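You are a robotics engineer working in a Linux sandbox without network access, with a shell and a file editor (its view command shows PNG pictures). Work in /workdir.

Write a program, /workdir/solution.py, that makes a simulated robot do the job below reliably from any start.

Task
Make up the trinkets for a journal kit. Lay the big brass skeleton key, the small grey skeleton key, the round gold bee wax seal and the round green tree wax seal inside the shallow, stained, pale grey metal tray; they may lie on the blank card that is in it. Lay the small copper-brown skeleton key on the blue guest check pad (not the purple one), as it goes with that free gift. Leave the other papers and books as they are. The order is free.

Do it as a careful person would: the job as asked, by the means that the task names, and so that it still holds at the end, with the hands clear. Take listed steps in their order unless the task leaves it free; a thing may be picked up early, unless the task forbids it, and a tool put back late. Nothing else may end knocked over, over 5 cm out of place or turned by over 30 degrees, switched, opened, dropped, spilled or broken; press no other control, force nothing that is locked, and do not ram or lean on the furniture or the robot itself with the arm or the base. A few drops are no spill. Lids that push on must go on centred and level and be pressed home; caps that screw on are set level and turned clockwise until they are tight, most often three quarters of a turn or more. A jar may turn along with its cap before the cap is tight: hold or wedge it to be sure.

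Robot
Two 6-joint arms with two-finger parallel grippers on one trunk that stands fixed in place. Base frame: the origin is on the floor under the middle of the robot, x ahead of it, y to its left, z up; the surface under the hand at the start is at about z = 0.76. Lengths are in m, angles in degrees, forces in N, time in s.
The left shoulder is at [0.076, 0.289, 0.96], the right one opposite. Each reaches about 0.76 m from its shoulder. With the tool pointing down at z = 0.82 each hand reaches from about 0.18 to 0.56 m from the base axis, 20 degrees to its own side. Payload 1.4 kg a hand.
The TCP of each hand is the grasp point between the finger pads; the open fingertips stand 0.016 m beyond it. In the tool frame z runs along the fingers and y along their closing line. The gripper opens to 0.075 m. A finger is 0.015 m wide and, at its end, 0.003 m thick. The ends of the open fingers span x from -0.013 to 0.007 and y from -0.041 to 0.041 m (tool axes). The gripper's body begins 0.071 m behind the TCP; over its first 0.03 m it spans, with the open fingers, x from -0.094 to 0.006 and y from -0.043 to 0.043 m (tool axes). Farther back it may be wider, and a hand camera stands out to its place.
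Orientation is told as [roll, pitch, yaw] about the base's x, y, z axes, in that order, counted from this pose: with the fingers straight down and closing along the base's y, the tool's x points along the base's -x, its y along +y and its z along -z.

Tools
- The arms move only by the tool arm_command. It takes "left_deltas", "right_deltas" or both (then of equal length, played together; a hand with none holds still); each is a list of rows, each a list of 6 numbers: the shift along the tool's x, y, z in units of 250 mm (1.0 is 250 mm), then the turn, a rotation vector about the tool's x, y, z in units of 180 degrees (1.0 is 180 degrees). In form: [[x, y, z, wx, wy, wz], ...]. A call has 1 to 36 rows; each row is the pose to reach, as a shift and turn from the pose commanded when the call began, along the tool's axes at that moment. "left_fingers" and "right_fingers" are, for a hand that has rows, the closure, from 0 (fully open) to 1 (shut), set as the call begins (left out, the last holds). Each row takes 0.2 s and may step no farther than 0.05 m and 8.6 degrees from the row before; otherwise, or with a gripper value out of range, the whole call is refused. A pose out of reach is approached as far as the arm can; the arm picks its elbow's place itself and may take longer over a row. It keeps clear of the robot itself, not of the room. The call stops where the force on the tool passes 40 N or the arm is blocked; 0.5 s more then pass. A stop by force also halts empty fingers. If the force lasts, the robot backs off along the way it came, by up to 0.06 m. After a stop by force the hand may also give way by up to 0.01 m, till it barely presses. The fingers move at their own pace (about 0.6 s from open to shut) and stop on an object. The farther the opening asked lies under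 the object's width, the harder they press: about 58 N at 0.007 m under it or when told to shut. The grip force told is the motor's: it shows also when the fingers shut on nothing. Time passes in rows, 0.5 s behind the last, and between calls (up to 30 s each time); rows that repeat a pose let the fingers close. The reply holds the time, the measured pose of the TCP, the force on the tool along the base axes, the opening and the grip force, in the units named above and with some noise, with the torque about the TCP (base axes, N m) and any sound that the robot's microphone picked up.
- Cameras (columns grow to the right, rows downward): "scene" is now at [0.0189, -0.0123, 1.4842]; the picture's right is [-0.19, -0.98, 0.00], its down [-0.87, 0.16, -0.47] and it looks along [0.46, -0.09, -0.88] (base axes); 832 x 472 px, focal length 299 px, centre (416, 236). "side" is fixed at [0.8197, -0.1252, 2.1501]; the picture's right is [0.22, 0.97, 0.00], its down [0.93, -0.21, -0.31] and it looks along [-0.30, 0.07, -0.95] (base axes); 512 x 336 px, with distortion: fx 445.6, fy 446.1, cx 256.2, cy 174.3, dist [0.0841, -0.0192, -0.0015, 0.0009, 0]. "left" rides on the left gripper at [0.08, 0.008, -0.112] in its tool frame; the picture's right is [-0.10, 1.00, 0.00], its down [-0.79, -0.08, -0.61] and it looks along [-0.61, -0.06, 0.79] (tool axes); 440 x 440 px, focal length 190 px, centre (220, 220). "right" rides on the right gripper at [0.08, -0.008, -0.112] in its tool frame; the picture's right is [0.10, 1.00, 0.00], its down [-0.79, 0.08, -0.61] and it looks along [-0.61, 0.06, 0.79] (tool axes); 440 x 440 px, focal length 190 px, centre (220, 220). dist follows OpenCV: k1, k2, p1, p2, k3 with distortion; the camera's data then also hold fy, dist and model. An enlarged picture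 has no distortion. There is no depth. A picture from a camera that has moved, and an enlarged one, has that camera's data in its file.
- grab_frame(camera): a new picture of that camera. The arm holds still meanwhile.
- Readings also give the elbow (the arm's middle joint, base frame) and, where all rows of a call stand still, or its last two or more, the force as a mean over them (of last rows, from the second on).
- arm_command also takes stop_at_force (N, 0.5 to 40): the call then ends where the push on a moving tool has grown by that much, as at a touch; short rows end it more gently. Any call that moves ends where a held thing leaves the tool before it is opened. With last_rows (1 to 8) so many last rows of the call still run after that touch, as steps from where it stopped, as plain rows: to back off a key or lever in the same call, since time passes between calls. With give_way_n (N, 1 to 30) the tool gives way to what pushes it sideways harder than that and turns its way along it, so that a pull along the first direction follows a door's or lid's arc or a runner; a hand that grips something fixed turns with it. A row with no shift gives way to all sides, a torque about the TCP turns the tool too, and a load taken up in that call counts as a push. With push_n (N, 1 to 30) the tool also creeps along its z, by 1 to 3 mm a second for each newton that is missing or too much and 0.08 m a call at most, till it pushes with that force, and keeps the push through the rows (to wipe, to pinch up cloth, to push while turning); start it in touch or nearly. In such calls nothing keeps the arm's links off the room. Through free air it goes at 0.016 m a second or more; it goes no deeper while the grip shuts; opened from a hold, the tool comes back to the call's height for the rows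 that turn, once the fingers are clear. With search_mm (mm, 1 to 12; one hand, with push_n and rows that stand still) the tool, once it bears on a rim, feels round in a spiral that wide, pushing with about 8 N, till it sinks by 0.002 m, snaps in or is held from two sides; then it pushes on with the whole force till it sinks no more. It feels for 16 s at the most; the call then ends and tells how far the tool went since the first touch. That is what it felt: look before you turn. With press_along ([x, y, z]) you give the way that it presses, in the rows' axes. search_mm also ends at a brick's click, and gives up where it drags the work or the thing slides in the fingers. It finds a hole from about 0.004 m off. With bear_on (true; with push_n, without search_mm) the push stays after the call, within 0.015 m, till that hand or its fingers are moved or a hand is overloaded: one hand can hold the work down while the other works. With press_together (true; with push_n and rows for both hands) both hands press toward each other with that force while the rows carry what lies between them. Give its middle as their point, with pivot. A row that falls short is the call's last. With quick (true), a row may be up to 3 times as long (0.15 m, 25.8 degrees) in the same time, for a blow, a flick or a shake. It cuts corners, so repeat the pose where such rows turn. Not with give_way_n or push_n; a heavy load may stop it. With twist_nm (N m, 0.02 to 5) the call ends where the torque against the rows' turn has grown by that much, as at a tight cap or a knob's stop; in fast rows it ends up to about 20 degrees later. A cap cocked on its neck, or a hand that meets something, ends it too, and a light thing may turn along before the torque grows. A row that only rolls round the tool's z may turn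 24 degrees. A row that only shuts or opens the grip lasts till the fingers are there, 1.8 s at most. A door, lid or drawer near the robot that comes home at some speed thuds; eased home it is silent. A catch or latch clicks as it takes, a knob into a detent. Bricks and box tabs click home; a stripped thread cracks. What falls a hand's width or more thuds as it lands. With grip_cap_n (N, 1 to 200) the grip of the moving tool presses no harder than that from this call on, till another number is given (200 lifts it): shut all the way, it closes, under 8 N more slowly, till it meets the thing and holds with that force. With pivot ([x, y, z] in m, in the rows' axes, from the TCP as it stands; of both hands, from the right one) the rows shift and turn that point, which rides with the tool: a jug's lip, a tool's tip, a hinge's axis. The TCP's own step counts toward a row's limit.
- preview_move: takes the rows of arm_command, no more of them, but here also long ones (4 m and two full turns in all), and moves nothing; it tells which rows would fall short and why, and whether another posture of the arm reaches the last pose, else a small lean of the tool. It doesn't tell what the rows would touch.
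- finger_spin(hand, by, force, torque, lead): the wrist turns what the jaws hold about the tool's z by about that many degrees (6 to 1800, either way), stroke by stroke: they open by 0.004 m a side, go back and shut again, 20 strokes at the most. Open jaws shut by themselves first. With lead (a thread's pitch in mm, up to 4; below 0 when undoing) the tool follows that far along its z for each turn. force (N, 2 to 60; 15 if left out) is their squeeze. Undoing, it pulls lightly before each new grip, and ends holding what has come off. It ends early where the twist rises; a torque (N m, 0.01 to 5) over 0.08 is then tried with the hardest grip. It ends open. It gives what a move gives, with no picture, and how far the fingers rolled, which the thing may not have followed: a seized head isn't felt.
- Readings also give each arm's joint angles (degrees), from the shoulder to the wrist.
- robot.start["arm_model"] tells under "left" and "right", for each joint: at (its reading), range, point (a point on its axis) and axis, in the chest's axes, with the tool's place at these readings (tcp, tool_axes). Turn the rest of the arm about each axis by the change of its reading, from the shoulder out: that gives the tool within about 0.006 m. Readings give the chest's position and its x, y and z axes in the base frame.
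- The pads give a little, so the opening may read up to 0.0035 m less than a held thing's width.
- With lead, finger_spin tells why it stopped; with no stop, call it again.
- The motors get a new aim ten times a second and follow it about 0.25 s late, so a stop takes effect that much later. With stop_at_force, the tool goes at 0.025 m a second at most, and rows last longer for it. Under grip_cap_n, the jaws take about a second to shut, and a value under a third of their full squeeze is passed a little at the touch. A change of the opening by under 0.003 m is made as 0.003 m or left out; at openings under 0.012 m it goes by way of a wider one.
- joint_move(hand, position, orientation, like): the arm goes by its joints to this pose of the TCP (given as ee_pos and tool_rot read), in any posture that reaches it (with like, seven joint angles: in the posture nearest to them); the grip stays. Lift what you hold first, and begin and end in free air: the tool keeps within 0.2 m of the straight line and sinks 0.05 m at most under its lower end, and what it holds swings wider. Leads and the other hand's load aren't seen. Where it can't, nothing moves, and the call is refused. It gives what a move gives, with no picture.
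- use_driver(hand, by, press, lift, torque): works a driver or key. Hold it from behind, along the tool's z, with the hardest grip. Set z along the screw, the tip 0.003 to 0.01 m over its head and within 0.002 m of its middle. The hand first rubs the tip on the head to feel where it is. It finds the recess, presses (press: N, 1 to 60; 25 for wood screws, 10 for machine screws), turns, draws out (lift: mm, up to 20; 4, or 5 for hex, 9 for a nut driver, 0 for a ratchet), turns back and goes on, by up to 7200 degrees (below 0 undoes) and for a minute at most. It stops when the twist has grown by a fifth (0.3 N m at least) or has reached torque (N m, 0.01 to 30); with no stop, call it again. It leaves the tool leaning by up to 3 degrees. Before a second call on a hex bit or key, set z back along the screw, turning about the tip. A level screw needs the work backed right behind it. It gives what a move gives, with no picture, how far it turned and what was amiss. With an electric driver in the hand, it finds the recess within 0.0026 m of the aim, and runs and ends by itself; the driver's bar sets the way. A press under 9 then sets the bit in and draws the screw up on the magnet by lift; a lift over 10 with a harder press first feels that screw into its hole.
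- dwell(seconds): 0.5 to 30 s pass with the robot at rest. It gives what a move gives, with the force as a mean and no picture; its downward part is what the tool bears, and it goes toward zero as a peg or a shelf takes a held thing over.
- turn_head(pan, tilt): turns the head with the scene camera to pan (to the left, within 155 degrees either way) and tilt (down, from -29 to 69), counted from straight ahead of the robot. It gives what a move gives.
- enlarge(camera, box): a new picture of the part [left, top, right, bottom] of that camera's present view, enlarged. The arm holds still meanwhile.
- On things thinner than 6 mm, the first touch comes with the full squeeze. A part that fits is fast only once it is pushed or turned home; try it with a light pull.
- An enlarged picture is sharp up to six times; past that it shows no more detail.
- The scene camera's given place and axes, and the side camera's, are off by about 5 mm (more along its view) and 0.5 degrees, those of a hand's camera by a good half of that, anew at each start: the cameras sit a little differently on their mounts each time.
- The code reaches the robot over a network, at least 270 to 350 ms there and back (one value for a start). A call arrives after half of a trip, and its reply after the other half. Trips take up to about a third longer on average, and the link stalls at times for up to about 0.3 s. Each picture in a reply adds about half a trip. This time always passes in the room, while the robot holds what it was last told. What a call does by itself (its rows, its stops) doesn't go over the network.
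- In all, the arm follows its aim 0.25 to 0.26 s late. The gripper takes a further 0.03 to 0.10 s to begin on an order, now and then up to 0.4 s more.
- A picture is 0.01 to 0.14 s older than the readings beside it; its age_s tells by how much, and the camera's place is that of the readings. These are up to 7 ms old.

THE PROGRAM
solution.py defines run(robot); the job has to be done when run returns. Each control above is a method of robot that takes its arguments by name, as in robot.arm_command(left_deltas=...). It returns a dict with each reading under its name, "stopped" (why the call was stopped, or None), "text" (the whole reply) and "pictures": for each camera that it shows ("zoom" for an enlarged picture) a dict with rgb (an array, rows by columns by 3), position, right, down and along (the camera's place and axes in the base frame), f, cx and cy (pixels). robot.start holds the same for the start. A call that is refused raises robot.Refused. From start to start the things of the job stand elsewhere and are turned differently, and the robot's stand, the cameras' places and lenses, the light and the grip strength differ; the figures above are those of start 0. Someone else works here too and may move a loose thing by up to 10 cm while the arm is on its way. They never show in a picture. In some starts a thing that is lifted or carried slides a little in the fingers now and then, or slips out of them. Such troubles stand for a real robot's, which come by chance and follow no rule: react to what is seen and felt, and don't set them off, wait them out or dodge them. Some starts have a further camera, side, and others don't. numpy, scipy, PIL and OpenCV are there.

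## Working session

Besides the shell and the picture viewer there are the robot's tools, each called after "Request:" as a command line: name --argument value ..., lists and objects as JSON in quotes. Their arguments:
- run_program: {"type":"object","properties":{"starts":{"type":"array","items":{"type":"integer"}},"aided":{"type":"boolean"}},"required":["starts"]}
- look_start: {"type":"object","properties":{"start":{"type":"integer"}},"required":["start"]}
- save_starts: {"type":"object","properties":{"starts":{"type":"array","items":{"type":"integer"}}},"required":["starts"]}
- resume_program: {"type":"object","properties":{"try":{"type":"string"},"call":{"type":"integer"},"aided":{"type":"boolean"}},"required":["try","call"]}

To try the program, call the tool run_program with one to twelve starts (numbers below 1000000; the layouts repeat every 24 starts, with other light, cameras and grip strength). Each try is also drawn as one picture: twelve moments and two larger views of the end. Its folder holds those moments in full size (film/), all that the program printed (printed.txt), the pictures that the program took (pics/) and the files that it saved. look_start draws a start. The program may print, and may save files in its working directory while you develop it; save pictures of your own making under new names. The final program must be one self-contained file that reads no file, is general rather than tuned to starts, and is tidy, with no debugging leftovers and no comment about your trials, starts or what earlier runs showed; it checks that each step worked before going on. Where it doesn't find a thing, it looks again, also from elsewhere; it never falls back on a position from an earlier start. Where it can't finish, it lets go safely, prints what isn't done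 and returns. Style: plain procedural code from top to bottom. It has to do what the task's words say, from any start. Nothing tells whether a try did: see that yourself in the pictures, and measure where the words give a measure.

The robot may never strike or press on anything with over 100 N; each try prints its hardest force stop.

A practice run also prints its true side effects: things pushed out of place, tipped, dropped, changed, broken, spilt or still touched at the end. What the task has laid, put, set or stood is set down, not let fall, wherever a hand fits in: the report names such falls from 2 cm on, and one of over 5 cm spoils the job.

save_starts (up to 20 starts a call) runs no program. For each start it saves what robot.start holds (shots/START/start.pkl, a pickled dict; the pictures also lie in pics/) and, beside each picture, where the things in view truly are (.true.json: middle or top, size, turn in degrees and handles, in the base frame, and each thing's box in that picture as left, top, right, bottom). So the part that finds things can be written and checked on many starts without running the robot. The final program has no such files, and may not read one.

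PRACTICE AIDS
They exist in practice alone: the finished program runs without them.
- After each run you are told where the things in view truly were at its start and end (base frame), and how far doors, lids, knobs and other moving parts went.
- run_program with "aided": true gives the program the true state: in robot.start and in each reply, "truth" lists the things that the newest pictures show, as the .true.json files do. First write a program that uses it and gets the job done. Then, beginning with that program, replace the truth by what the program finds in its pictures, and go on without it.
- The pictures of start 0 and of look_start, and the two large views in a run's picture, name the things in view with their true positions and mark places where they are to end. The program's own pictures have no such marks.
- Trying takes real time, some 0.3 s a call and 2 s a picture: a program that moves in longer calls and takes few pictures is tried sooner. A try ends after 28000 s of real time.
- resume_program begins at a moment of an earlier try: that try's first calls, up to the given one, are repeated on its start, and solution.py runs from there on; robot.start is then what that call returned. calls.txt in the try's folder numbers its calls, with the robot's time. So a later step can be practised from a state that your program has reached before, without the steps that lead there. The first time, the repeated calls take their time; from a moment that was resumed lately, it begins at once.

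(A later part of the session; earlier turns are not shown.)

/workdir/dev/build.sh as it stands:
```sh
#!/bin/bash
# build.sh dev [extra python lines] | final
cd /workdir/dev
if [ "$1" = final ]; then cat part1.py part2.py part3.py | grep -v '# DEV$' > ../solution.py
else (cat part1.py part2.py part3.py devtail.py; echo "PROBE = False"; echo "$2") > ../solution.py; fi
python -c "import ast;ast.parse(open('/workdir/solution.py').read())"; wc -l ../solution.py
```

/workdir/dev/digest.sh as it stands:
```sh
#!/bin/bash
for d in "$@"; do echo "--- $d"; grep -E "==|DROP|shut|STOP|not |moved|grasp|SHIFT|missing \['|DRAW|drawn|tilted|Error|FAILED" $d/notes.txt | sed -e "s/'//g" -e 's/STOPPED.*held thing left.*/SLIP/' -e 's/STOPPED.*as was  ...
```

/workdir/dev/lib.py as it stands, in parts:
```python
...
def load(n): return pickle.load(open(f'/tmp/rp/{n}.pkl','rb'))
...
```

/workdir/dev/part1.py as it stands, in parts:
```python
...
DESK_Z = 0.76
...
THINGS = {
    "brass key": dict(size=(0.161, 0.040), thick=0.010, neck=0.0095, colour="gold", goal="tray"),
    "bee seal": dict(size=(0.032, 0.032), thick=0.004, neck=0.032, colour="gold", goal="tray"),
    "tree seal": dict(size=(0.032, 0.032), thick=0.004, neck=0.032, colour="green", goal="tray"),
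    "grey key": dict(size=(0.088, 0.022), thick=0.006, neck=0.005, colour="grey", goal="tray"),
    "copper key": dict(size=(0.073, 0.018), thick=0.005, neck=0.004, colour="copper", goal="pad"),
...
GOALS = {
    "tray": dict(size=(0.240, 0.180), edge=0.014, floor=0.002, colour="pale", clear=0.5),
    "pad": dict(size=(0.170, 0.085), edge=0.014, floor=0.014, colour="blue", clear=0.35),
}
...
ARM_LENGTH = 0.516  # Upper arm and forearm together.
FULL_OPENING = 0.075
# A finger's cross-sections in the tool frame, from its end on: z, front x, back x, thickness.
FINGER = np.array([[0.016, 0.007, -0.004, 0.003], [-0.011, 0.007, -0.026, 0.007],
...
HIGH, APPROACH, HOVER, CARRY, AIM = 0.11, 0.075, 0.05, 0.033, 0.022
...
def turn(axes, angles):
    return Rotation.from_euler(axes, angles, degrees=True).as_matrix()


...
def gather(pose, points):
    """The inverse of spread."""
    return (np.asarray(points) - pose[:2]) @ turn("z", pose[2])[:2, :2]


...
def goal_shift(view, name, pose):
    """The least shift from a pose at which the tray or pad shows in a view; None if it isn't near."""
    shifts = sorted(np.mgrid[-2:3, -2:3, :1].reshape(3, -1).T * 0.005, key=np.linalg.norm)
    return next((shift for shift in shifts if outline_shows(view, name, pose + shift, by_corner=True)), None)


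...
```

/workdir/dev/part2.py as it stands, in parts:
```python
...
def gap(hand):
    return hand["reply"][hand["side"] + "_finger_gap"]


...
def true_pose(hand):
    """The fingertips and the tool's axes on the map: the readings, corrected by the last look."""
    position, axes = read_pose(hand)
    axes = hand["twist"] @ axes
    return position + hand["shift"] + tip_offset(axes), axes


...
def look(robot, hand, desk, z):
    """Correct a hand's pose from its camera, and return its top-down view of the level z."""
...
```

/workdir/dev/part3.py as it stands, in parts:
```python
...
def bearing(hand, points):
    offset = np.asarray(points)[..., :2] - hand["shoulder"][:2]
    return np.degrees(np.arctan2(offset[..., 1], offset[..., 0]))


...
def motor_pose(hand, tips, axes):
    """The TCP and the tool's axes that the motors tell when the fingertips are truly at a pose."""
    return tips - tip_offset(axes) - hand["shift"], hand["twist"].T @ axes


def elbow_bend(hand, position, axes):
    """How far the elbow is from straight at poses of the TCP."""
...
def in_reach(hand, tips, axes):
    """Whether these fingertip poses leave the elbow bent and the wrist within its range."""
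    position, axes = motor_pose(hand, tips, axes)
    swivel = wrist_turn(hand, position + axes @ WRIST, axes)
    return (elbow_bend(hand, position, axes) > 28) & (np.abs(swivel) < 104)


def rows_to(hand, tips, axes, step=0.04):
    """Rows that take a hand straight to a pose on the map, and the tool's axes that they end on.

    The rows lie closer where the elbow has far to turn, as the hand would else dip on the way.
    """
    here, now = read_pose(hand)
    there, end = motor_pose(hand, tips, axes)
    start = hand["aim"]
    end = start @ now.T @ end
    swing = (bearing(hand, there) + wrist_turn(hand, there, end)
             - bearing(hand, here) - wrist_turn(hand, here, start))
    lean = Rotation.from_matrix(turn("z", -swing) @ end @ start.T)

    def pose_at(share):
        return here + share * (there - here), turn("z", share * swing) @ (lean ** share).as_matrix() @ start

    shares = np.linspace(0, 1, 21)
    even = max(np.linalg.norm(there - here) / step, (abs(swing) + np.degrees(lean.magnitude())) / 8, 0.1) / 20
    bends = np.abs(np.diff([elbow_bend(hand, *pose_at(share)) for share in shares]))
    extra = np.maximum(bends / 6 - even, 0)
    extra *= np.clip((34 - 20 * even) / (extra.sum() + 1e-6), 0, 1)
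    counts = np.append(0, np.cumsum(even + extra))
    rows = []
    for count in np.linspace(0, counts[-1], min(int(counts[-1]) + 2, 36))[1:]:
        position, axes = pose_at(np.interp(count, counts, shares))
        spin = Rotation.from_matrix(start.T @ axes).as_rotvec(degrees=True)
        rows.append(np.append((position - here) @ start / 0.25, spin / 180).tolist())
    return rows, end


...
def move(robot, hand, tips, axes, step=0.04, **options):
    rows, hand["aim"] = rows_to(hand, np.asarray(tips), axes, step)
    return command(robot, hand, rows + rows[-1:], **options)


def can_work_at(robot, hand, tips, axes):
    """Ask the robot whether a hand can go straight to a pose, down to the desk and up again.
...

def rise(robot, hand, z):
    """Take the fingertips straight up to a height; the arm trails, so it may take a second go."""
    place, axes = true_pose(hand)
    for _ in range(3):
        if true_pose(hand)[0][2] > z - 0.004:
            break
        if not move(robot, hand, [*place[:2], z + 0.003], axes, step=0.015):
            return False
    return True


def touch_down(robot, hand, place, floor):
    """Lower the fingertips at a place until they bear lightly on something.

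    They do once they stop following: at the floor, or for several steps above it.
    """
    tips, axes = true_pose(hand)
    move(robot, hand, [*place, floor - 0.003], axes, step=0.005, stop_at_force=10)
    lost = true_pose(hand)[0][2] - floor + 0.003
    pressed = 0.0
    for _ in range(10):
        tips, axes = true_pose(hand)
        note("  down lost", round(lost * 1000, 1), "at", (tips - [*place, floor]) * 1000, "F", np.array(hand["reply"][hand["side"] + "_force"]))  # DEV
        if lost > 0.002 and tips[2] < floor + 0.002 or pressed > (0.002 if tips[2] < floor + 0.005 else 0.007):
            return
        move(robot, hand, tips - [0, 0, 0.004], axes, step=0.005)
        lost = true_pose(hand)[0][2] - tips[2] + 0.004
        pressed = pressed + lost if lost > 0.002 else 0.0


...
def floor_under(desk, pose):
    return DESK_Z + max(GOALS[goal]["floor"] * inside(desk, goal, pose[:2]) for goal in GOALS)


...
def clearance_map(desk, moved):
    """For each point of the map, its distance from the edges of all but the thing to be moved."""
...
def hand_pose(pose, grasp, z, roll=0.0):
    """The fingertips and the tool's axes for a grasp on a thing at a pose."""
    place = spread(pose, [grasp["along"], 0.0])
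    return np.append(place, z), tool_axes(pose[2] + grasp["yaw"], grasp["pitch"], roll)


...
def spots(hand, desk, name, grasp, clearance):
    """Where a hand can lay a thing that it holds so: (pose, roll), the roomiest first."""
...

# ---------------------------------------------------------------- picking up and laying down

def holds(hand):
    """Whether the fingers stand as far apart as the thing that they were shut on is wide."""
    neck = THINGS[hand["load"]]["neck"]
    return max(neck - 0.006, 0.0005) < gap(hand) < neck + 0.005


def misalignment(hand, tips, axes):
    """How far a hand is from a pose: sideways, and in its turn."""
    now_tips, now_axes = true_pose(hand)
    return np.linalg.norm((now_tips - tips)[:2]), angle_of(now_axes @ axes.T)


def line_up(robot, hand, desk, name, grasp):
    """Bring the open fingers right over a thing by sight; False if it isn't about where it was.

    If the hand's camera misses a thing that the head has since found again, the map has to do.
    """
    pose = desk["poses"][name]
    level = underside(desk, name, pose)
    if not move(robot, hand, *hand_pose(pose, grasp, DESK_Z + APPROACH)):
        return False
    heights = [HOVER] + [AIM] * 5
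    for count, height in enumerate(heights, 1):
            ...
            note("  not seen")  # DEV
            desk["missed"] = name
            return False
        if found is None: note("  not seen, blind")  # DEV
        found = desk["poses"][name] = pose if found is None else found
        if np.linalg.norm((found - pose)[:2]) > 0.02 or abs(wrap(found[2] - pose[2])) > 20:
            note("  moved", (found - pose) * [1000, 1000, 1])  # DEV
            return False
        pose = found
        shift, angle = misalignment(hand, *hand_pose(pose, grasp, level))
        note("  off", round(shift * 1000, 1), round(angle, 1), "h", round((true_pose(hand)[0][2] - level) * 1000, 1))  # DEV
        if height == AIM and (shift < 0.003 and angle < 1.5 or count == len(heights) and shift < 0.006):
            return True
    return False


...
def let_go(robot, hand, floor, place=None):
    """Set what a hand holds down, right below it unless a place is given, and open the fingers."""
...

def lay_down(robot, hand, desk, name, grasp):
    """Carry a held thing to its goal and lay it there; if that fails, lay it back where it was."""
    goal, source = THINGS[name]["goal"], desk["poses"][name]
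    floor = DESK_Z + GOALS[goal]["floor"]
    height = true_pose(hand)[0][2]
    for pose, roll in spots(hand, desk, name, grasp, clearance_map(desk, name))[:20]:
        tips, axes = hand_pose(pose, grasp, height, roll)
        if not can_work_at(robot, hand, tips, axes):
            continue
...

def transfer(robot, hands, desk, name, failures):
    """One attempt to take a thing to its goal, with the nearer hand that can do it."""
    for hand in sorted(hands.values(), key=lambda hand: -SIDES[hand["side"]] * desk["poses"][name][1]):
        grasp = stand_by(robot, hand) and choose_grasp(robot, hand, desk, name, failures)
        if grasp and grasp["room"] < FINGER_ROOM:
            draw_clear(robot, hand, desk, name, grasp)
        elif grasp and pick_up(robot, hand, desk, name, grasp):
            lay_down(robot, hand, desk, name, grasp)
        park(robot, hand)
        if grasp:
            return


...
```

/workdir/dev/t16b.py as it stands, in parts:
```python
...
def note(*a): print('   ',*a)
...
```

```bash
cd /workdir/dev; cp part3.py part3_v3.py; python - <<'E'
s=open('part3.py').read()
s=s.replace('''def rows_to(hand, tips, axes, step=0.04):
''','''def stretched(hand, tips, axes):
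    """Whether a fingertip pose leaves the arm too straight to be held steady."""
    return elbow_bend(hand, *motor_pose(hand, tips, axes)) < 26


def rows_to(hand, tips, axes, step=0.04):
''')
s=s.replace('''        pose = found
        shift, angle = misalignment(''','''        pose = found
        if stretched(hand, *hand_pose(pose, grasp, level + AIM)):
            note("  STOPPED stretched")  # DEV
            return False
        shift, angle = misalignment(''')
s=s.replace('''"""Bring the open fingers right over a thing by sight; False if it isn't about where it was.
''','''"""Bring the open fingers right over a thing by sight; False if it has moved or is too far out.
''')
s=s.replace('''# ---------------------------------------------------------------- picking up and laying down
''','''def choose_spot(robot, hand, desk, name, grasp, height):
    """The roomiest spot for a held thing that the arm can get to: (pose, fingertips, axes), or None."""
    for pose, roll in spots(hand, desk, name, grasp, clearance_map(desk, name))[:20]:
        tips, axes = hand_pose(pose, grasp, height, roll)
        if can_work_at(robot, hand, tips, axes):
            note(" spot", gather(desk["poses"][THINGS[name]["goal"]], pose[:2]) * 1000, "roll", roll, "swing", round(pose[2] - desk["poses"][name][2]))  # DEV
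            return pose, tips, axes
    return None


# ---------------------------------------------------------------- picking up and laying down
''')
a=s.index('def lay_down('); b=s.index('def transfer(')
s=s[:a]+'''def carry(robot, hand, desk, name, grasp, height):
    """Bring a held thing over a spot and see that its goal is still there: the spot, or None.

    Where the look shows that the spot lies too far out for the arm, a nearer one is taken.
    """
    goal = THINGS[name]["goal"]
    spot = choose_spot(robot, hand, desk, name, grasp, height)
    for _ in range(3):
        if spot is None or not move(robot, hand, *spot[1:], step=0.025):
            return None
        pose, tips, axes = spot
        shift = goal_shift(look(robot, hand, desk, DESK_Z + GOALS[goal]["edge"]), goal, desk["poses"][goal])
        if shift is None:
            note("  goal not there")  # DEV
            return None
        if shift.any(): note("  GOAL SHIFT", shift * 1000)  # DEV
        note("  off", (true_pose(hand)[0] - tips) * 1000, round(misalignment(hand, tips, axes)[1], 1), gap(hand))  # DEV
        if stretched(hand, tips + shift, axes): note("  STOPPED stretched", round(elbow_bend(hand, *motor_pose(hand, tips + shift, axes))))  # DEV
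        spot = stretched(hand, tips + shift, axes) and choose_spot(robot, hand, desk, name, grasp, height)
        if not spot:
            break
    return pose, tips + shift, axes


def lay_down(robot, hand, desk, name, grasp):
    """Carry a held thing to its goal and lay it there; if that fails, lay it back where it was."""
    source, height = desk["poses"][name], true_pose(hand)[0][2]
    floor = DESK_Z + GOALS[THINGS[name]["goal"]]["floor"]
    spot = carry(robot, hand, desk, name, grasp, height)
    if spot:
        pose, tips, axes = spot
        if move(robot, hand, [*tips[:2], max(floor + 0.015, DESK_Z + AIM)], axes, step=0.01):
            let_go(robot, hand, floor, tips[:2])
            desk["poses"][name] = pose
            return
    if holds(hand) and rise(robot, hand, height + 0.014):  # An arm sags as it draws back.
        move(robot, hand, *hand_pose(source, grasp, height + 0.008), step=0.025)
    if not holds(hand):
        desk["poses"][name] = np.append(true_pose(hand)[0][:2], source[2])
    let_go(robot, hand, floor_under(desk, true_pose(hand)[0]))


'''+s[b:]
open('part3.py','w').write(s)
E
./build.sh dev
cat > j4.py <<'E'
import pickle,sys,numpy as np
for run in sys.argv[1:]:
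    L=pickle.load(open(run+'/log.pkl','rb'))
    j=[(r[s+'_joint angles'][3],i) for i,(n,k,r) in enumerate(L) if n=='arm_command' for s in('left','right')]
    print(run,'min j4',sorted(j)[:3])
E
```

```text
1143 ../solution.py
```

Request:
run_program --starts '[400020,7206,5405]' --aided true

```text
start 400020: the program ran to its end; ended at 297 s after 166 calls; force stops 0; side effects: none; picture: runs/032_start400020/film.png
truly, at the start (base frame, m): brass skeleton key middle [0.423, 0.171, 0.765], turned 162.0 degrees; dyeing tray top [0.319, -0.019, 0.762], turned 92.0 degrees; bee wax seal middle [0.369, 0.28, 0.762], turned -60.0 degrees; tree wax seal middle [0.302, 0.307, 0.762], turned 101.0 degrees; small skeleton key middle [0.315, -0.22, 0.763], turned 99.0 degrees; small skeleton key middle [0.254, -0.212, 0.762], turned 78.0 degrees; guest check pad middle [0.63, -0.247, 0.771], turned -126.0 degrees; dyeing tray middle [0.319, -0.019, 0.767], turned 92.0 degrees; blank dyeing card middle [0.319, -0.019, 0.762], turned 95.0 degrees; manila tag card middle [0.624, 0.116, 0.767], turned -80.0 degrees; grey receipt card middle [0.624, 0.063, 0.768], turned -92.0 degrees; postage stamp middle [0.656, 0.091, 0.77], turned -125.0 degrees; sleigh envelope middle [0.604, -0.024, 0.765], turned -113.0 degrees; postage stamp middle [0.661, 0.068, 0.771], turned -111.0 degrees; postage stamp middle [0.671, 0.1, 0.77], turned -63.0 degrees; vellum stamp envelope middle [0.673, 0.085, 0.771], turned -97.0 degrees
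truly, at the end (base frame, m): brass skeleton key middle [0.335, 0.001, 0.768], turned 92.0 degrees; dyeing tray top [0.319, -0.019, 0.762], turned 92.0 degrees; bee wax seal middle [0.285, 0.006, 0.764], turned -59.0 degrees; tree wax seal middle [0.285, -0.102, 0.764], turned 11.0 degrees; small skeleton key middle [0.387, -0.084, 0.765], turned 89.0 degrees; small skeleton key middle [0.601, -0.229, 0.776], turned 138.0 degrees; guest check pad middle [0.63, -0.247, 0.771], turned -126.0 degrees
truly, parts that move: top check of the blue pad turns from 0 (shut) to 170 (open) degrees: -0 at the start, -0 to -0 on the way, -0 at the end; top check of the purple pad turns from 0 (shut) to 170 (open) degrees: -0 at the start, -0 to -0 on the way, -0 at the end; black album cover turns from 0 (shut) to 178 (open) degrees: -0 at the start, -0 to -0 on the way, -0 at the end; red diamond book cover turns from 0 (shut) to 178 (open) degrees: -0 at the start, -0 to -0 on the way, -0 at the end
Done: both seals and two keys lie in the tray, and the copper key lies on the blue pad.
calls 167 cpu 61 attempts 6

start 7206: the program ran to its end; ended at 284 s after 164 calls; force stops 0; side effects: none; picture: runs/032_start7206/film.png
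truly, at the start (base frame, m): brass skeleton key middle [0.464, 0.266, 0.765], turned 109.0 degrees; dyeing tray top [0.329, -0.09, 0.762], turned -21.0 degrees; bee wax seal middle [0.421, 0.143, 0.762], turned -38.0 degrees; tree wax seal middle [0.318, 0.288, 0.762], turned 171.0 degrees; small skeleton key middle [0.439, -0.354, 0.763], turned -130.0 degrees; small skeleton key middle [0.297, -0.269, 0.762], turned -41.0 degrees; guest check pad middle [0.63, -0.297, 0.771], turned -126.0 degrees; dyeing tray middle [0.329, -0.09, 0.767], turned -21.0 degrees; blank dyeing card middle [0.329, -0.09, 0.762], turned -18.0 degrees; top check of the blue pad middle [0.625, -0.294, 0.774], turned to -0.0 degrees (shut 0.0, open 170.0); sleigh envelope middle [0.604, -0.074, 0.765], turned -113.0 degrees; top check of the purple pad middle [0.633, -0.293, 0.767], turned to -0.0 degrees (shut 0.0, open 170.0); guest check pad middle [0.638, -0.295, 0.764], turned -115.0 degrees; black album cover middle [0.576, -0.431, 0.771], turned to -0.0 degrees (shut 0.0, open 178.0); black album middle [0.576, -0.434, 0.766], turned 88.0 degrees; teddy bear envelope middle [0.643, -0.082, 0.765], turned -113.0 degrees
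truly, at the end (base frame, m): brass skeleton key middle [0.322, -0.065, 0.768], turned 159.0 degrees; dyeing tray top [0.329, -0.09, 0.762], turned -21.0 degrees; bee wax seal middle [0.268, -0.104, 0.764], turned -48.0 degrees; tree wax seal middle [0.315, -0.122, 0.764], turned 150.0 degrees; small skeleton key middle [0.403, -0.151, 0.765], turned -110.0 degrees; small skeleton key middle [0.618, -0.282, 0.776], turned -52.0 degrees; guest check pad middle [0.63, -0.297, 0.771], turned -126.0 degrees
truly, parts that move: top check of the blue pad turns from 0 (shut) to 170 (open) degrees: -0 at the start, -0 to -0 on the way, -0 at the end; top check of the purple pad turns from 0 (shut) to 170 (open) degrees: -0 at the start, -0 to -0 on the way, -0 at the end; black album cover turns from 0 (shut) to 178 (open) degrees: -0 at the start, -0 to -0 on the way, -0 at the end; red diamond book cover turns from 0 (shut) to 178 (open) degrees: -0 at the start, -0 to -0 on the way, -0 at the end
Done: both seals and two keys lie in the tray, and the copper key lies on the blue pad.
calls 165 cpu 53 attempts 5

start 5405: the program ran to its end; ended at 265 s after 157 calls; force stops 0; side effects: none; picture: runs/032_start5405/film.png
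truly, at the start (base frame, m): brass skeleton key middle [0.455, 0.2, 0.765], turned 102.0 degrees; dyeing tray top [0.382, -0.054, 0.762], turned -61.0 degrees; bee wax seal middle [0.277, 0.19, 0.762], turned -33.0 degrees; tree wax seal middle [0.376, 0.214, 0.762], turned 92.0 degrees; small skeleton key middle [0.453, -0.265, 0.763], turned 70.0 degrees; small skeleton key middle [0.308, -0.252, 0.762], turned 39.0 degrees; guest check pad middle [0.63, -0.247, 0.771], turned -126.0 degrees; dyeing tray middle [0.382, -0.054, 0.767], turned -61.0 degrees; blank dyeing card middle [0.382, -0.054, 0.762], turned -58.0 degrees; sleigh envelope middle [0.604, -0.024, 0.765], turned -113.0 degrees; top check of the blue pad middle [0.625, -0.244, 0.774], turned to -0.0 degrees (shut 0.0, open 170.0); top check of the purple pad middle [0.633, -0.243, 0.767], turned to -0.0 degrees (shut 0.0, open 170.0); guest check pad middle [0.638, -0.245, 0.764], turned -115.0 degrees; black album cover middle [0.576, -0.381, 0.771], turned to -0.0 degrees (shut 0.0, open 178.0); teddy bear envelope middle [0.643, -0.032, 0.765], turned -113.0 degrees; black album middle [0.576, -0.384, 0.766], turned 88.0 degrees
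truly, at the end (base frame, m): brass skeleton key middle [0.375, -0.038, 0.768], turned 122.0 degrees; dyeing tray top [0.382, -0.054, 0.762], turned -61.0 degrees; bee wax seal middle [0.401, 0.012, 0.764], turned -64.0 degrees; tree wax seal middle [0.34, -0.078, 0.764], turned 72.0 degrees; small skeleton key middle [0.404, -0.143, 0.765], turned 32.0 degrees; small skeleton key middle [0.612, -0.236, 0.776], turned -47.0 degrees; guest check pad middle [0.631, -0.247, 0.771], turned -126.0 degrees
truly, parts that move: top check of the blue pad turns from 0 (shut) to 170 (open) degrees: -0 at the start, -0 to -0 on the way, -0 at the end; top check of the purple pad turns from 0 (shut) to 170 (open) degrees: -0 at the start, -0 to -0 on the way, -0 at the end; black album cover turns from 0 (shut) to 178 (open) degrees: -0 at the start, -0 to -0 on the way, -0 at the end; red diamond book cover turns from 0 (shut) to 178 (open) degrees: -0 at the start, -0 to -0 on the way, -0 at the end
Done: both seals and two keys lie in the tray, and the copper key lies on the blue pad.
calls 158 cpu 53 attempts 5
```

```bash
cd /workdir/dev; ./digest.sh ../runs/032*; python j4.py ../runs/032*; grep -h -B4 -A10 "stretched" ../runs/032*/notes.txt | cut -c1-140
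```

```text
--- ../runs/032_start400020

[11] == brass key 0 [415.5 165.9 162.1]| grasp 180,-0.003,0 r0.024| shut 0.0074|
[40] == bee seal 0 [359.7 273.7 0. ]| grasp 0,0,0 r0.044| shut 0.0312|
[67] == tree seal 0 [293.8 300.6 0. ]| grasp 0,0,0 r0.075| shut 0.0304|
[94] == grey key 0 [ 305.7 -222.3 99. ]| grasp 0,-0.002,0 r0.033| shut 0.0031|
[122] == copper key 0 [ 246.3 -214.7 78.5]| grasp 0,-0.001,0 r0.015| moved [ 38.1 -58.8 -1.1]|
[133] == copper key 1 [ 284.5 -273.2 77.8]| grasp 180,-0.001,0 r0.051| shut 0.0023| lf| GOAL SHIFT [10. 0. 0.]| STOPPED stretched 25| fs|
--- ../runs/032_start5405

[11] == brass key 0 [456.6 205.6 102.2]| grasp 180,-0.003,0 r0.045| shut 0.0071|
[40] == bee seal 0 [278.7 196.9 -0. ]| grasp 330,0,0 r0.036| shut 0.0302|
[67] == tree seal 0 [377.5 221. -0. ]| grasp 345,0,0 r0.087| shut 0.0304|
[96] == grey key 0 [ 456.8 -256.6 71.2]| grasp 0,-0.002,0 r0.051| shut 0.0032|
[127] == copper key 0 [ 312. -245. 40.2]| grasp 0,-0.001,0 r0.058| shut 0.0024|
--- ../runs/032_start7206

[11] == brass key 0 [465.6 276.5 109.7]| grasp 180,-0.003,0 r0.078| shut 0.0072| fs|
[40] == bee seal 0 [422.6 153.3 0. ]| grasp 345,0,0 r0.118| shut 0.0302| fs|
[72] == tree seal 0 [317.9 297.6 0. ]| grasp 0,0,0 r0.092| shut 0.0302| fs|
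[105] == grey key 0 [ 446.9 -343.4 230.1]| grasp 180,-0.002,0 r0.037| shut 0.0032|
[133] == copper key 0 [ 300.6 -260.7 320.1]| grasp 0,-0.001,0 r0.057| shut 0.0025| fs|
../runs/032_start400020 min j4 [(34.4, 160), (39.7, 154), (40.1, 159)]
../runs/032_start5405 min j4 [(36.9, 33), (37.1, 89), (40.2, 32)]
../runs/032_start7206 min j4 [(45.6, 158), (45.9, 55), (46.2, 24)]
[148]  spot [23.  -0.5] roll 16 swing 60
[150]   look FAILED
[150]   GOAL SHIFT [10.  0.  0.]
[150]   off [ 1.4 -4.   3.1] 1.2 0.0023
[150]   STOPPED stretched 25
[151]  spot [23.  -0.5] roll 16 swing 60
[153]   look 0 (58, 77, 0.0) [-0.5  7.9 -0.5] [-20.5   0.1 -11.6]
[153]   off [-7.2 -2.4  1.7] 1.7 0.0023
[155]   STOPPED stopped in row 2 (right hand): the force on the tool changed by as much as was asked; the commanded pose now lies on the row
[155]   down lost 11.9 at [-1.4  1.6  8.9] F [ 3.6  0.  -1.4]
[156]   down lost -2.6 at [-3.5  1.6  2.3] F [ 3.8 -1.2 -0.6]
[157]   down lost 4.1 at [-1.4  1.5  2.4] F [ 5.2 -1.1 -0.1]
[159]   ease 2.6 [-0.1  0.1  5.7]
[167] survey missing [] done ['bras', 'bee ', 'tree', 'grey', 'copp']
[167] low scores [(99, 'grey key', 0.7)]
```

```bash
cd /workdir/dev; python - <<'E'
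s=open('part3.py').read()
s=s.replace("(elbow_bend(hand, position, axes) > 28)","(elbow_bend(hand, position, axes) > LEAST_BEND + 2)")
s=s.replace("*motor_pose(hand, tips, axes)) < 26","*motor_pose(hand, tips, axes)) < LEAST_BEND")
a=s.index('def rise('); b=s.index('def touch_down(')
s=s[:a]+'''def rise(robot, hand, z):
    """Take the fingertips up to a height; the arm trails, so it may take a second go.

    Rising straightens the arm, so one that is far out draws in a little on the way.
    """
    place, axes = true_pose(hand)
    top = np.append(place[:2], z + 0.003)
    if stretched(hand, top, axes):
        top -= 0.2 * (z - place[2]) * turn("z", bearing(hand, top))[:, 0]
    for _ in range(3):
        if true_pose(hand)[0][2] > z - 0.004:
            break
        if not move(robot, hand, top, axes, step=0.015):
            return False
    return True


'''+s[b:]
open('part3.py','w').write(s)
s=open('part1.py').read()
s=s.replace('''FULL_OPENING = 0.075
''','''LEAST_BEND = 29  # With its elbow straighter than this, an arm may shake.
FULL_OPENING = 0.075
''')
open('part1.py','w').write(s)
E
./build.sh dev; sed -i 's/for tw,sh in .*/for tw,sh in (((0,0,0),(0,0,0)),((-3,-5.5,0),(-15,12,0)),((-3,-8,0),(-5,20,0))):/' t25.py; timeout 500 python t25.py
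```

```text
1150 ../solution.py
15 [ 634. -247.] [[('r', 0, 25, 24, 24)], [('r', 0, 13, -16, 12)], [('r', 0, 13, -16, 12)]]
14 [ 633. -258.] [[('r', 0, 27, 24, 24)], [('r', 0, 14, -16, 17)], [('r', 0, 14, -16, 17)]]
13 [ 626. -238.] [[('r', 0, 27, 24, 25)], [('r', 0, 16, 24, 20)], [('r', 0, 16, -16, 16)]]
12 [ 643. -247.] [[('r', 0, 21, -16, 16)], [('r', 0, 10, -24, 16)], [('r', 0, 10, -24, 16)]]
10 [ 632. -311.] [[('r', 0, 24, 24, 21)], [('r', 0, 12, 24, 17)], [('r', 0, 14, -16, 14)]]
8 [ 633. -249.] [[('r', 0, 26, 24, 25)], [('r', 0, 14, -16, 17)], [('r', 0, 14, -16, 17)]]
7 [ 625. -244.] [[('r', 0, 28, 24, 26)], [('r', 0, 16, -16, 18)], [('r', 0, 16, -16, 18)]]
4 [ 593. -196.] [[('r', 0, 44, 16, 25)], [('r', 0, 28, 24, 25)], [('r', 0, 29, 24, 25)]]
2 [ 626. -240.] [[('r', 0, 28, -8, 19)], [('r', 0, 16, -16, 15)], [('r', 0, 16, 24, 18)]]
16 [ 620. -240.] [[('r', 0, 29, 24, 25)], [('r', 0, 17, 24, 22)], [('r', 0, 17, 24, 22)]]
17 [ 567. -243.] [[('r', 0, 68, 8, 30)], [('r', 0, 40, 16, 24)], [('r', 0, 41, 16, 24)]]
9 [ 587. -304.] [[('r', 0, 49, 16, 25)], [('r', 0, 28, 24, 25)], [('r', 0, 28, 24, 25)]]
1 [ 577. -247.] [[('r', 0, 56, 8, 25)], [('r', 0, 35, 24, 25)], [('r', 0, 36, 24, 25)]]
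6 [ 639. -286.] [[('r', 0, 24, 24, 19)], [('r', 0, 13, 24, 17)], [('r', 0, 11, 24, 17)]]
5 [ 633. -237.] [[('r', 0, 25, 24, 25)], [('r', 0, 14, -24, 17)], [('r', 0, 13, -24, 17)]]
3 [ 631. -201.] [[('r', 0, 25, 24, 25)], [('r', 0, 14, -24, 20)], [('r', 0, 14, -24, 16)]]
0 [ 629. -282.] [[('r', 0, 28, 24, 24)], [('r', 0, 16, 24, 15)], [('r', 0, 16, 24, 15)]]
```

Request:
run_program --starts '[400020,5405,12016]' --aided true

```text
start 400020: the program ran to its end; ended at 272 s after 151 calls; force stops 0; side effects: none; picture: runs/033_start400020/film.png
truly, at the start (base frame, m): brass skeleton key middle [0.423, 0.171, 0.765], turned 162.0 degrees; dyeing tray top [0.319, -0.019, 0.762], turned 92.0 degrees; bee wax seal middle [0.369, 0.28, 0.762], turned -60.0 degrees; tree wax seal middle [0.302, 0.307, 0.762], turned 101.0 degrees; small skeleton key middle [0.315, -0.22, 0.763], turned 99.0 degrees; small skeleton key middle [0.254, -0.212, 0.762], turned 78.0 degrees; guest check pad middle [0.63, -0.247, 0.771], turned -126.0 degrees; dyeing tray middle [0.319, -0.019, 0.767], turned 92.0 degrees; blank dyeing card middle [0.319, -0.019, 0.762], turned 95.0 degrees; manila tag card middle [0.624, 0.116, 0.767], turned -80.0 degrees; grey receipt card middle [0.624, 0.063, 0.768], turned -92.0 degrees; postage stamp middle [0.656, 0.091, 0.77], turned -125.0 degrees; sleigh envelope middle [0.604, -0.024, 0.765], turned -113.0 degrees; postage stamp middle [0.661, 0.068, 0.771], turned -111.0 degrees; postage stamp middle [0.671, 0.1, 0.77], turned -63.0 degrees; vellum stamp envelope middle [0.673, 0.085, 0.771], turned -97.0 degrees
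truly, at the end (base frame, m): brass skeleton key middle [0.334, 0.0, 0.768], turned 92.0 degrees; dyeing tray top [0.319, -0.019, 0.762], turned 92.0 degrees; bee wax seal middle [0.286, -0.001, 0.764], turned -60.0 degrees; tree wax seal middle [0.278, -0.1, 0.764], turned 12.0 degrees; small skeleton key middle [0.39, -0.08, 0.765], turned 89.0 degrees; small skeleton key middle [0.612, -0.234, 0.776], turned -51.0 degrees; guest check pad middle [0.63, -0.247, 0.771], turned -126.0 degrees
truly, parts that move: top check of the blue pad turns from 0 (shut) to 170 (open) degrees: -0 at the start, -0 to -0 on the way, -0 at the end; top check of the purple pad turns from 0 (shut) to 170 (open) degrees: -0 at the start, -0 to -0 on the way, -0 at the end; black album cover turns from 0 (shut) to 178 (open) degrees: -0 at the start, -0 to -0 on the way, -0 at the end; red diamond book cover turns from 0 (shut) to 178 (open) degrees: -0 at the start, -0 to -0 on the way, -0 at the end
Done: both seals and two keys lie in the tray, and the copper key lies on the blue pad.
calls 152 cpu 62 attempts 5

start 5405: the program ran to its end; ended at 285 s after 163 calls; force stops 0; side effects: none; picture: runs/033_start5405/film.png
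truly, at the start (base frame, m): brass skeleton key middle [0.455, 0.2, 0.765], turned 102.0 degrees; dyeing tray top [0.382, -0.054, 0.762], turned -61.0 degrees; bee wax seal middle [0.277, 0.19, 0.762], turned -33.0 degrees; tree wax seal middle [0.376, 0.214, 0.762], turned 92.0 degrees; small skeleton key middle [0.453, -0.265, 0.763], turned 70.0 degrees; small skeleton key middle [0.308, -0.252, 0.762], turned 39.0 degrees; guest check pad middle [0.63, -0.247, 0.771], turned -126.0 degrees; dyeing tray middle [0.382, -0.054, 0.767], turned -61.0 degrees; blank dyeing card middle [0.382, -0.054, 0.762], turned -58.0 degrees; sleigh envelope middle [0.604, -0.024, 0.765], turned -113.0 degrees; top check of the blue pad middle [0.625, -0.244, 0.774], turned to -0.0 degrees (shut 0.0, open 170.0); top check of the purple pad middle [0.633, -0.243, 0.767], turned to -0.0 degrees (shut 0.0, open 170.0); guest check pad middle [0.638, -0.245, 0.764], turned -115.0 degrees; black album cover middle [0.576, -0.381, 0.771], turned to -0.0 degrees (shut 0.0, open 178.0); teddy bear envelope middle [0.643, -0.032, 0.765], turned -113.0 degrees; black album middle [0.576, -0.384, 0.766], turned 88.0 degrees
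truly, at the end (base frame, m): brass skeleton key middle [0.36, -0.047, 0.768], turned 119.0 degrees; dyeing tray top [0.382, -0.054, 0.762], turned -61.0 degrees; bee wax seal middle [0.4, -0.024, 0.764], turned -154.0 degrees; tree wax seal middle [0.385, 0.045, 0.764], turned 11.0 degrees; small skeleton key middle [0.436, -0.127, 0.765], turned 32.0 degrees; small skeleton key middle [0.614, -0.233, 0.776], turned -59.0 degrees; guest check pad middle [0.63, -0.247, 0.771], turned -126.0 degrees
truly, parts that move: top check of the blue pad turns from 0 (shut) to 170 (open) degrees: -0 at the start, -0 to -0 on the way, -0 at the end; top check of the purple pad turns from 0 (shut) to 170 (open) degrees: -0 at the start, -0 to -0 on the way, -0 at the end; black album cover turns from 0 (shut) to 178 (open) degrees: -0 at the start, -0 to -0 on the way, -0 at the end; red diamond book cover turns from 0 (shut) to 178 (open) degrees: -0 at the start, -0 to -0 on the way, -0 at the end
Done: both seals and two keys lie in the tray, and the copper key lies on the blue pad.
calls 164 cpu 59 attempts 6

start 12016: the program ran to its end; ended at 300 s after 176 calls; force stops 0; side effects: none; picture: runs/033_start12016/film.png
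truly, at the start (base frame, m): brass skeleton key middle [0.451, 0.343, 0.765], turned 90.0 degrees; dyeing tray top [0.312, -0.086, 0.762], turned -174.0 degrees; bee wax seal middle [0.324, 0.303, 0.762], turned -29.0 degrees; tree wax seal middle [0.33, 0.22, 0.762], turned 1.0 degrees; small skeleton key middle [0.455, -0.235, 0.763], turned -32.0 degrees; small skeleton key middle [0.302, -0.246, 0.762], turned 49.0 degrees; guest check pad middle [0.63, -0.247, 0.771], turned -126.0 degrees; dyeing tray middle [0.312, -0.086, 0.767], turned -174.0 degrees; blank dyeing card middle [0.312, -0.086, 0.762], turned -171.0 degrees; top check of the blue pad middle [0.625, -0.244, 0.774], turned to -0.0 degrees (shut 0.0, open 170.0); sleigh envelope middle [0.604, -0.024, 0.765], turned -113.0 degrees; top check of the purple pad middle [0.633, -0.243, 0.767], turned to -0.0 degrees (shut 0.0, open 170.0); guest check pad middle [0.638, -0.245, 0.764], turned -115.0 degrees; teddy bear envelope middle [0.643, -0.032, 0.765], turned -113.0 degrees; black album cover middle [0.576, -0.381, 0.771], turned to -0.0 degrees (shut 0.0, open 178.0); black album middle [0.576, -0.384, 0.766], turned 88.0 degrees
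truly, at the end (base frame, m): brass skeleton key middle [0.322, -0.066, 0.768], turned 10.0 degrees; dyeing tray top [0.312, -0.086, 0.762], turned -174.0 degrees; bee wax seal middle [0.294, -0.131, 0.764], turned 1.0 degrees; tree wax seal middle [0.351, -0.127, 0.764], turned 31.0 degrees; small skeleton key middle [0.328, -0.092, 0.765], turned 9.0 degrees; small skeleton key middle [0.617, -0.233, 0.776], turned -50.0 degrees; guest check pad middle [0.63, -0.247, 0.771], turned -126.0 degrees
truly, parts that move: top check of the blue pad turns from 0 (shut) to 170 (open) degrees: -0 at the start, -0 to -0 on the way, -0 at the end; top check of the purple pad turns from 0 (shut) to 170 (open) degrees: -0 at the start, -0 to -0 on the way, -0 at the end; black album cover turns from 0 (shut) to 178 (open) degrees: -0 at the start, -0 to -0 on the way, -0 at the end; red diamond book cover turns from 0 (shut) to 178 (open) degrees: -0 at the start, -0 to -0 on the way, -0 at the end
Done: both seals and two keys lie in the tray, and the copper key lies on the blue pad.
calls 177 cpu 64 attempts 5
```

```bash
cd /workdir/dev; ./digest.sh ../runs/033*; python j4.py ../runs/033*; grep -h "spot" ../runs/033*/notes.txt | cut -c1-140
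```

```text
--- ../runs/033_start12016

[11] == brass key 0 [448.1 355.5 89.5]| grasp 0,-0.003,0 r0.098| shut 0.0072|
[43] == bee seal 0 [318.5 316.4 -0. ]| grasp 0,0,0 r0.036| shut 0.0306|
[77] == tree seal 0 [322.9 232.6 -0. ]| grasp 345,0,0 r0.097| shut 0.0302|
[111] == grey key 0 [ 442.2 -225.7 328.3]| grasp 0,-0.002,0 r0.054| shut 0.0032|
[143] == copper key 0 [ 289.7 -238. 48.9]| grasp 0,-0.001,0 r0.047| shut 0.0025| STOPPED stretched 24|
--- ../runs/033_start400020

[11] == brass key 0 [415.4 165.9 162. ]| grasp 180,-0.003,0 r0.046| shut 0.0074|
[42] == bee seal 0 [359.7 273.7 0. ]| grasp 0,0,0 r0.044| shut 0.0312|
[68] == tree seal 0 [293.8 300.6 0. ]| grasp 0,0,0 r0.075| shut 0.0304|
[96] == grey key 0 [ 305.4 -222.4 99. ]| grasp 0,-0.002,0 r0.033| shut 0.0035|
[123] == copper key 0 [ 246.3 -214.7 78.5]| grasp 0,-0.001,0 r0.015| shut 0.0023| STOPPED stretched 23|
--- ../runs/033_start5405

[11] == brass key 0 [456.6 205.6 102.2]| grasp 180,-0.003,0 r0.045| moved [ 31.9 -42.9 -2.8]|
[22] == brass key 1 [488.1 162.6 99.3]| grasp 180,-0.003,0 r0.05| shut 0.0071| fs|
[47] == bee seal 0 [278.8 196.9 0. ]| grasp 330,0,0 r0.036| shut 0.0302|
[75] == tree seal 0 [377.5 221. -0. ]| grasp 345,0,0 r0.087| shut 0.0304|
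[102] == grey key 0 [ 456.8 -256.5 71.4]| grasp 0,-0.002,0 r0.051| shut 0.0034|
[131] == copper key 0 [ 311.9 -245.2 40.3]| grasp 0,-0.001,0 r0.058| shut 0.0024|
../runs/033_start12016 min j4 [(42.1, 70), (45.6, 155), (45.7, 60)]
../runs/033_start400020 min j4 [(48.1, 135), (50.3, 89), (50.6, 88)]
../runs/033_start5405 min j4 [(42.2, 40), (46.1, 34), (46.8, 36)]
[26]  spot [12. 18.] roll 0 swing -80
[58]  spot [-18. -42.] roll 0 swing 20
[90]  spot [ 36. -42.] roll -8 swing 30
[126]  spot [18. -6.] roll 0 swing 40
[155]  spot [23.  -0.5] roll 24 swing -90
[158]  spot [23.  -0.5] roll 24 swing -100
[27]  spot [ 12. -18.] roll 0 swing -70
[54]  spot [18. 30.] roll 0 swing 0
[80]  spot [-78.  42.] roll 0 swing -90
[108]  spot [-66. -66.] roll 0 swing -10
[135]  spot [17.  -0.5] roll 16 swing -120
[138]  spot [23.  -0.5] roll 16 swing -130
[34]  spot [12. 18.] roll 0 swing 20
[59]  spot [ 18. -30.] roll 0 swing -120
[87]  spot [ 84. -48.] roll 0 swing -80
[116]  spot [-90. -12.] roll 0 swing -40
[143]  spot [23.  -0.5] roll 24 swing -100
```

```bash
cd /workdir/dev; ./build.sh final; cd ..; awk 'length>112{print FILENAME": "FNR": "length}' solution.py; grep -nE "DEV|note\(|SCORES|LOG|open\(|pickle|truth" solution.py; cp solution.py dev/final_v3.py; sed -n '/^def choose_spot/,/^def holds/p;/^def carry/,/^def transfer/p' solution.py; ls runs | sed 's/.*start//' | sort -un | tr '\n' ' '
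```

```text
1088 ../solution.py
def choose_spot(robot, hand, desk, name, grasp, height):
    """The roomiest spot for a held thing that the arm can get to: (pose, fingertips, axes), or None."""
    for pose, roll in spots(hand, desk, name, grasp, clearance_map(desk, name))[:20]:
        tips, axes = hand_pose(pose, grasp, height, roll)
        if can_work_at(robot, hand, tips, axes):
            return pose, tips, axes
    return None


# ---------------------------------------------------------------- picking up and laying down

def holds(hand):
def carry(robot, hand, desk, name, grasp, height):
    """Bring a held thing over a spot and see that its goal is still there: the spot, or None.

    Where the look shows that the spot lies too far out for the arm, a nearer one is taken.
    """
    goal = THINGS[name]["goal"]
    spot = choose_spot(robot, hand, desk, name, grasp, height)
    for _ in range(3):
        if spot is None or not move(robot, hand, *spot[1:], step=0.025):
            return None
        pose, tips, axes = spot
        shift = goal_shift(look(robot, hand, desk, DESK_Z + GOALS[goal]["edge"]), goal, desk["poses"][goal])
        if shift is None:
            return None
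        spot = stretched(hand, tips + shift, axes) and choose_spot(robot, hand, desk, name, grasp, height)
        if not spot:
            break
    return pose, tips + shift, axes


def lay_down(robot, hand, desk, name, grasp):
    """Carry a held thing to its goal and lay it there; if that fails, lay it back where it was."""
    source, height = desk["poses"][name], true_pose(hand)[0][2]
    floor = DESK_Z + GOALS[THINGS[name]["goal"]]["floor"]
    spot = carry(robot, hand, desk, name, grasp, height)
    if spot:
        pose, tips, axes = spot
        if move(robot, hand, [*tips[:2], max(floor + 0.015, DESK_Z + AIM)], axes, step=0.01):
            let_go(robot, hand, floor, tips[:2])
            desk["poses"][name] = pose
            return
    if holds(hand) and rise(robot, hand, height + 0.014):  # An arm sags as it draws back.
        move(robot, hand, *hand_pose(source, grasp, height + 0.008), step=0.025)
    if not holds(hand):
        desk["poses"][name] = np.append(true_pose(hand)[0][:2], source[2])
    let_go(robot, hand, floor_under(desk, true_pose(hand)[0]))


def transfer(robot, hands, desk, name, failures):
0 1 2 3 4 5 6 7 8 9 10 11 12 13 14 15 16 17 18 19 20 21 22 23 25 28 33 41 1201 2412 3603 4813 5405 7206 7214 9609 9615 12000 12016 14402 16804 19207 21608 24010 100003 250011 400020 555557 700018 900016 
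```

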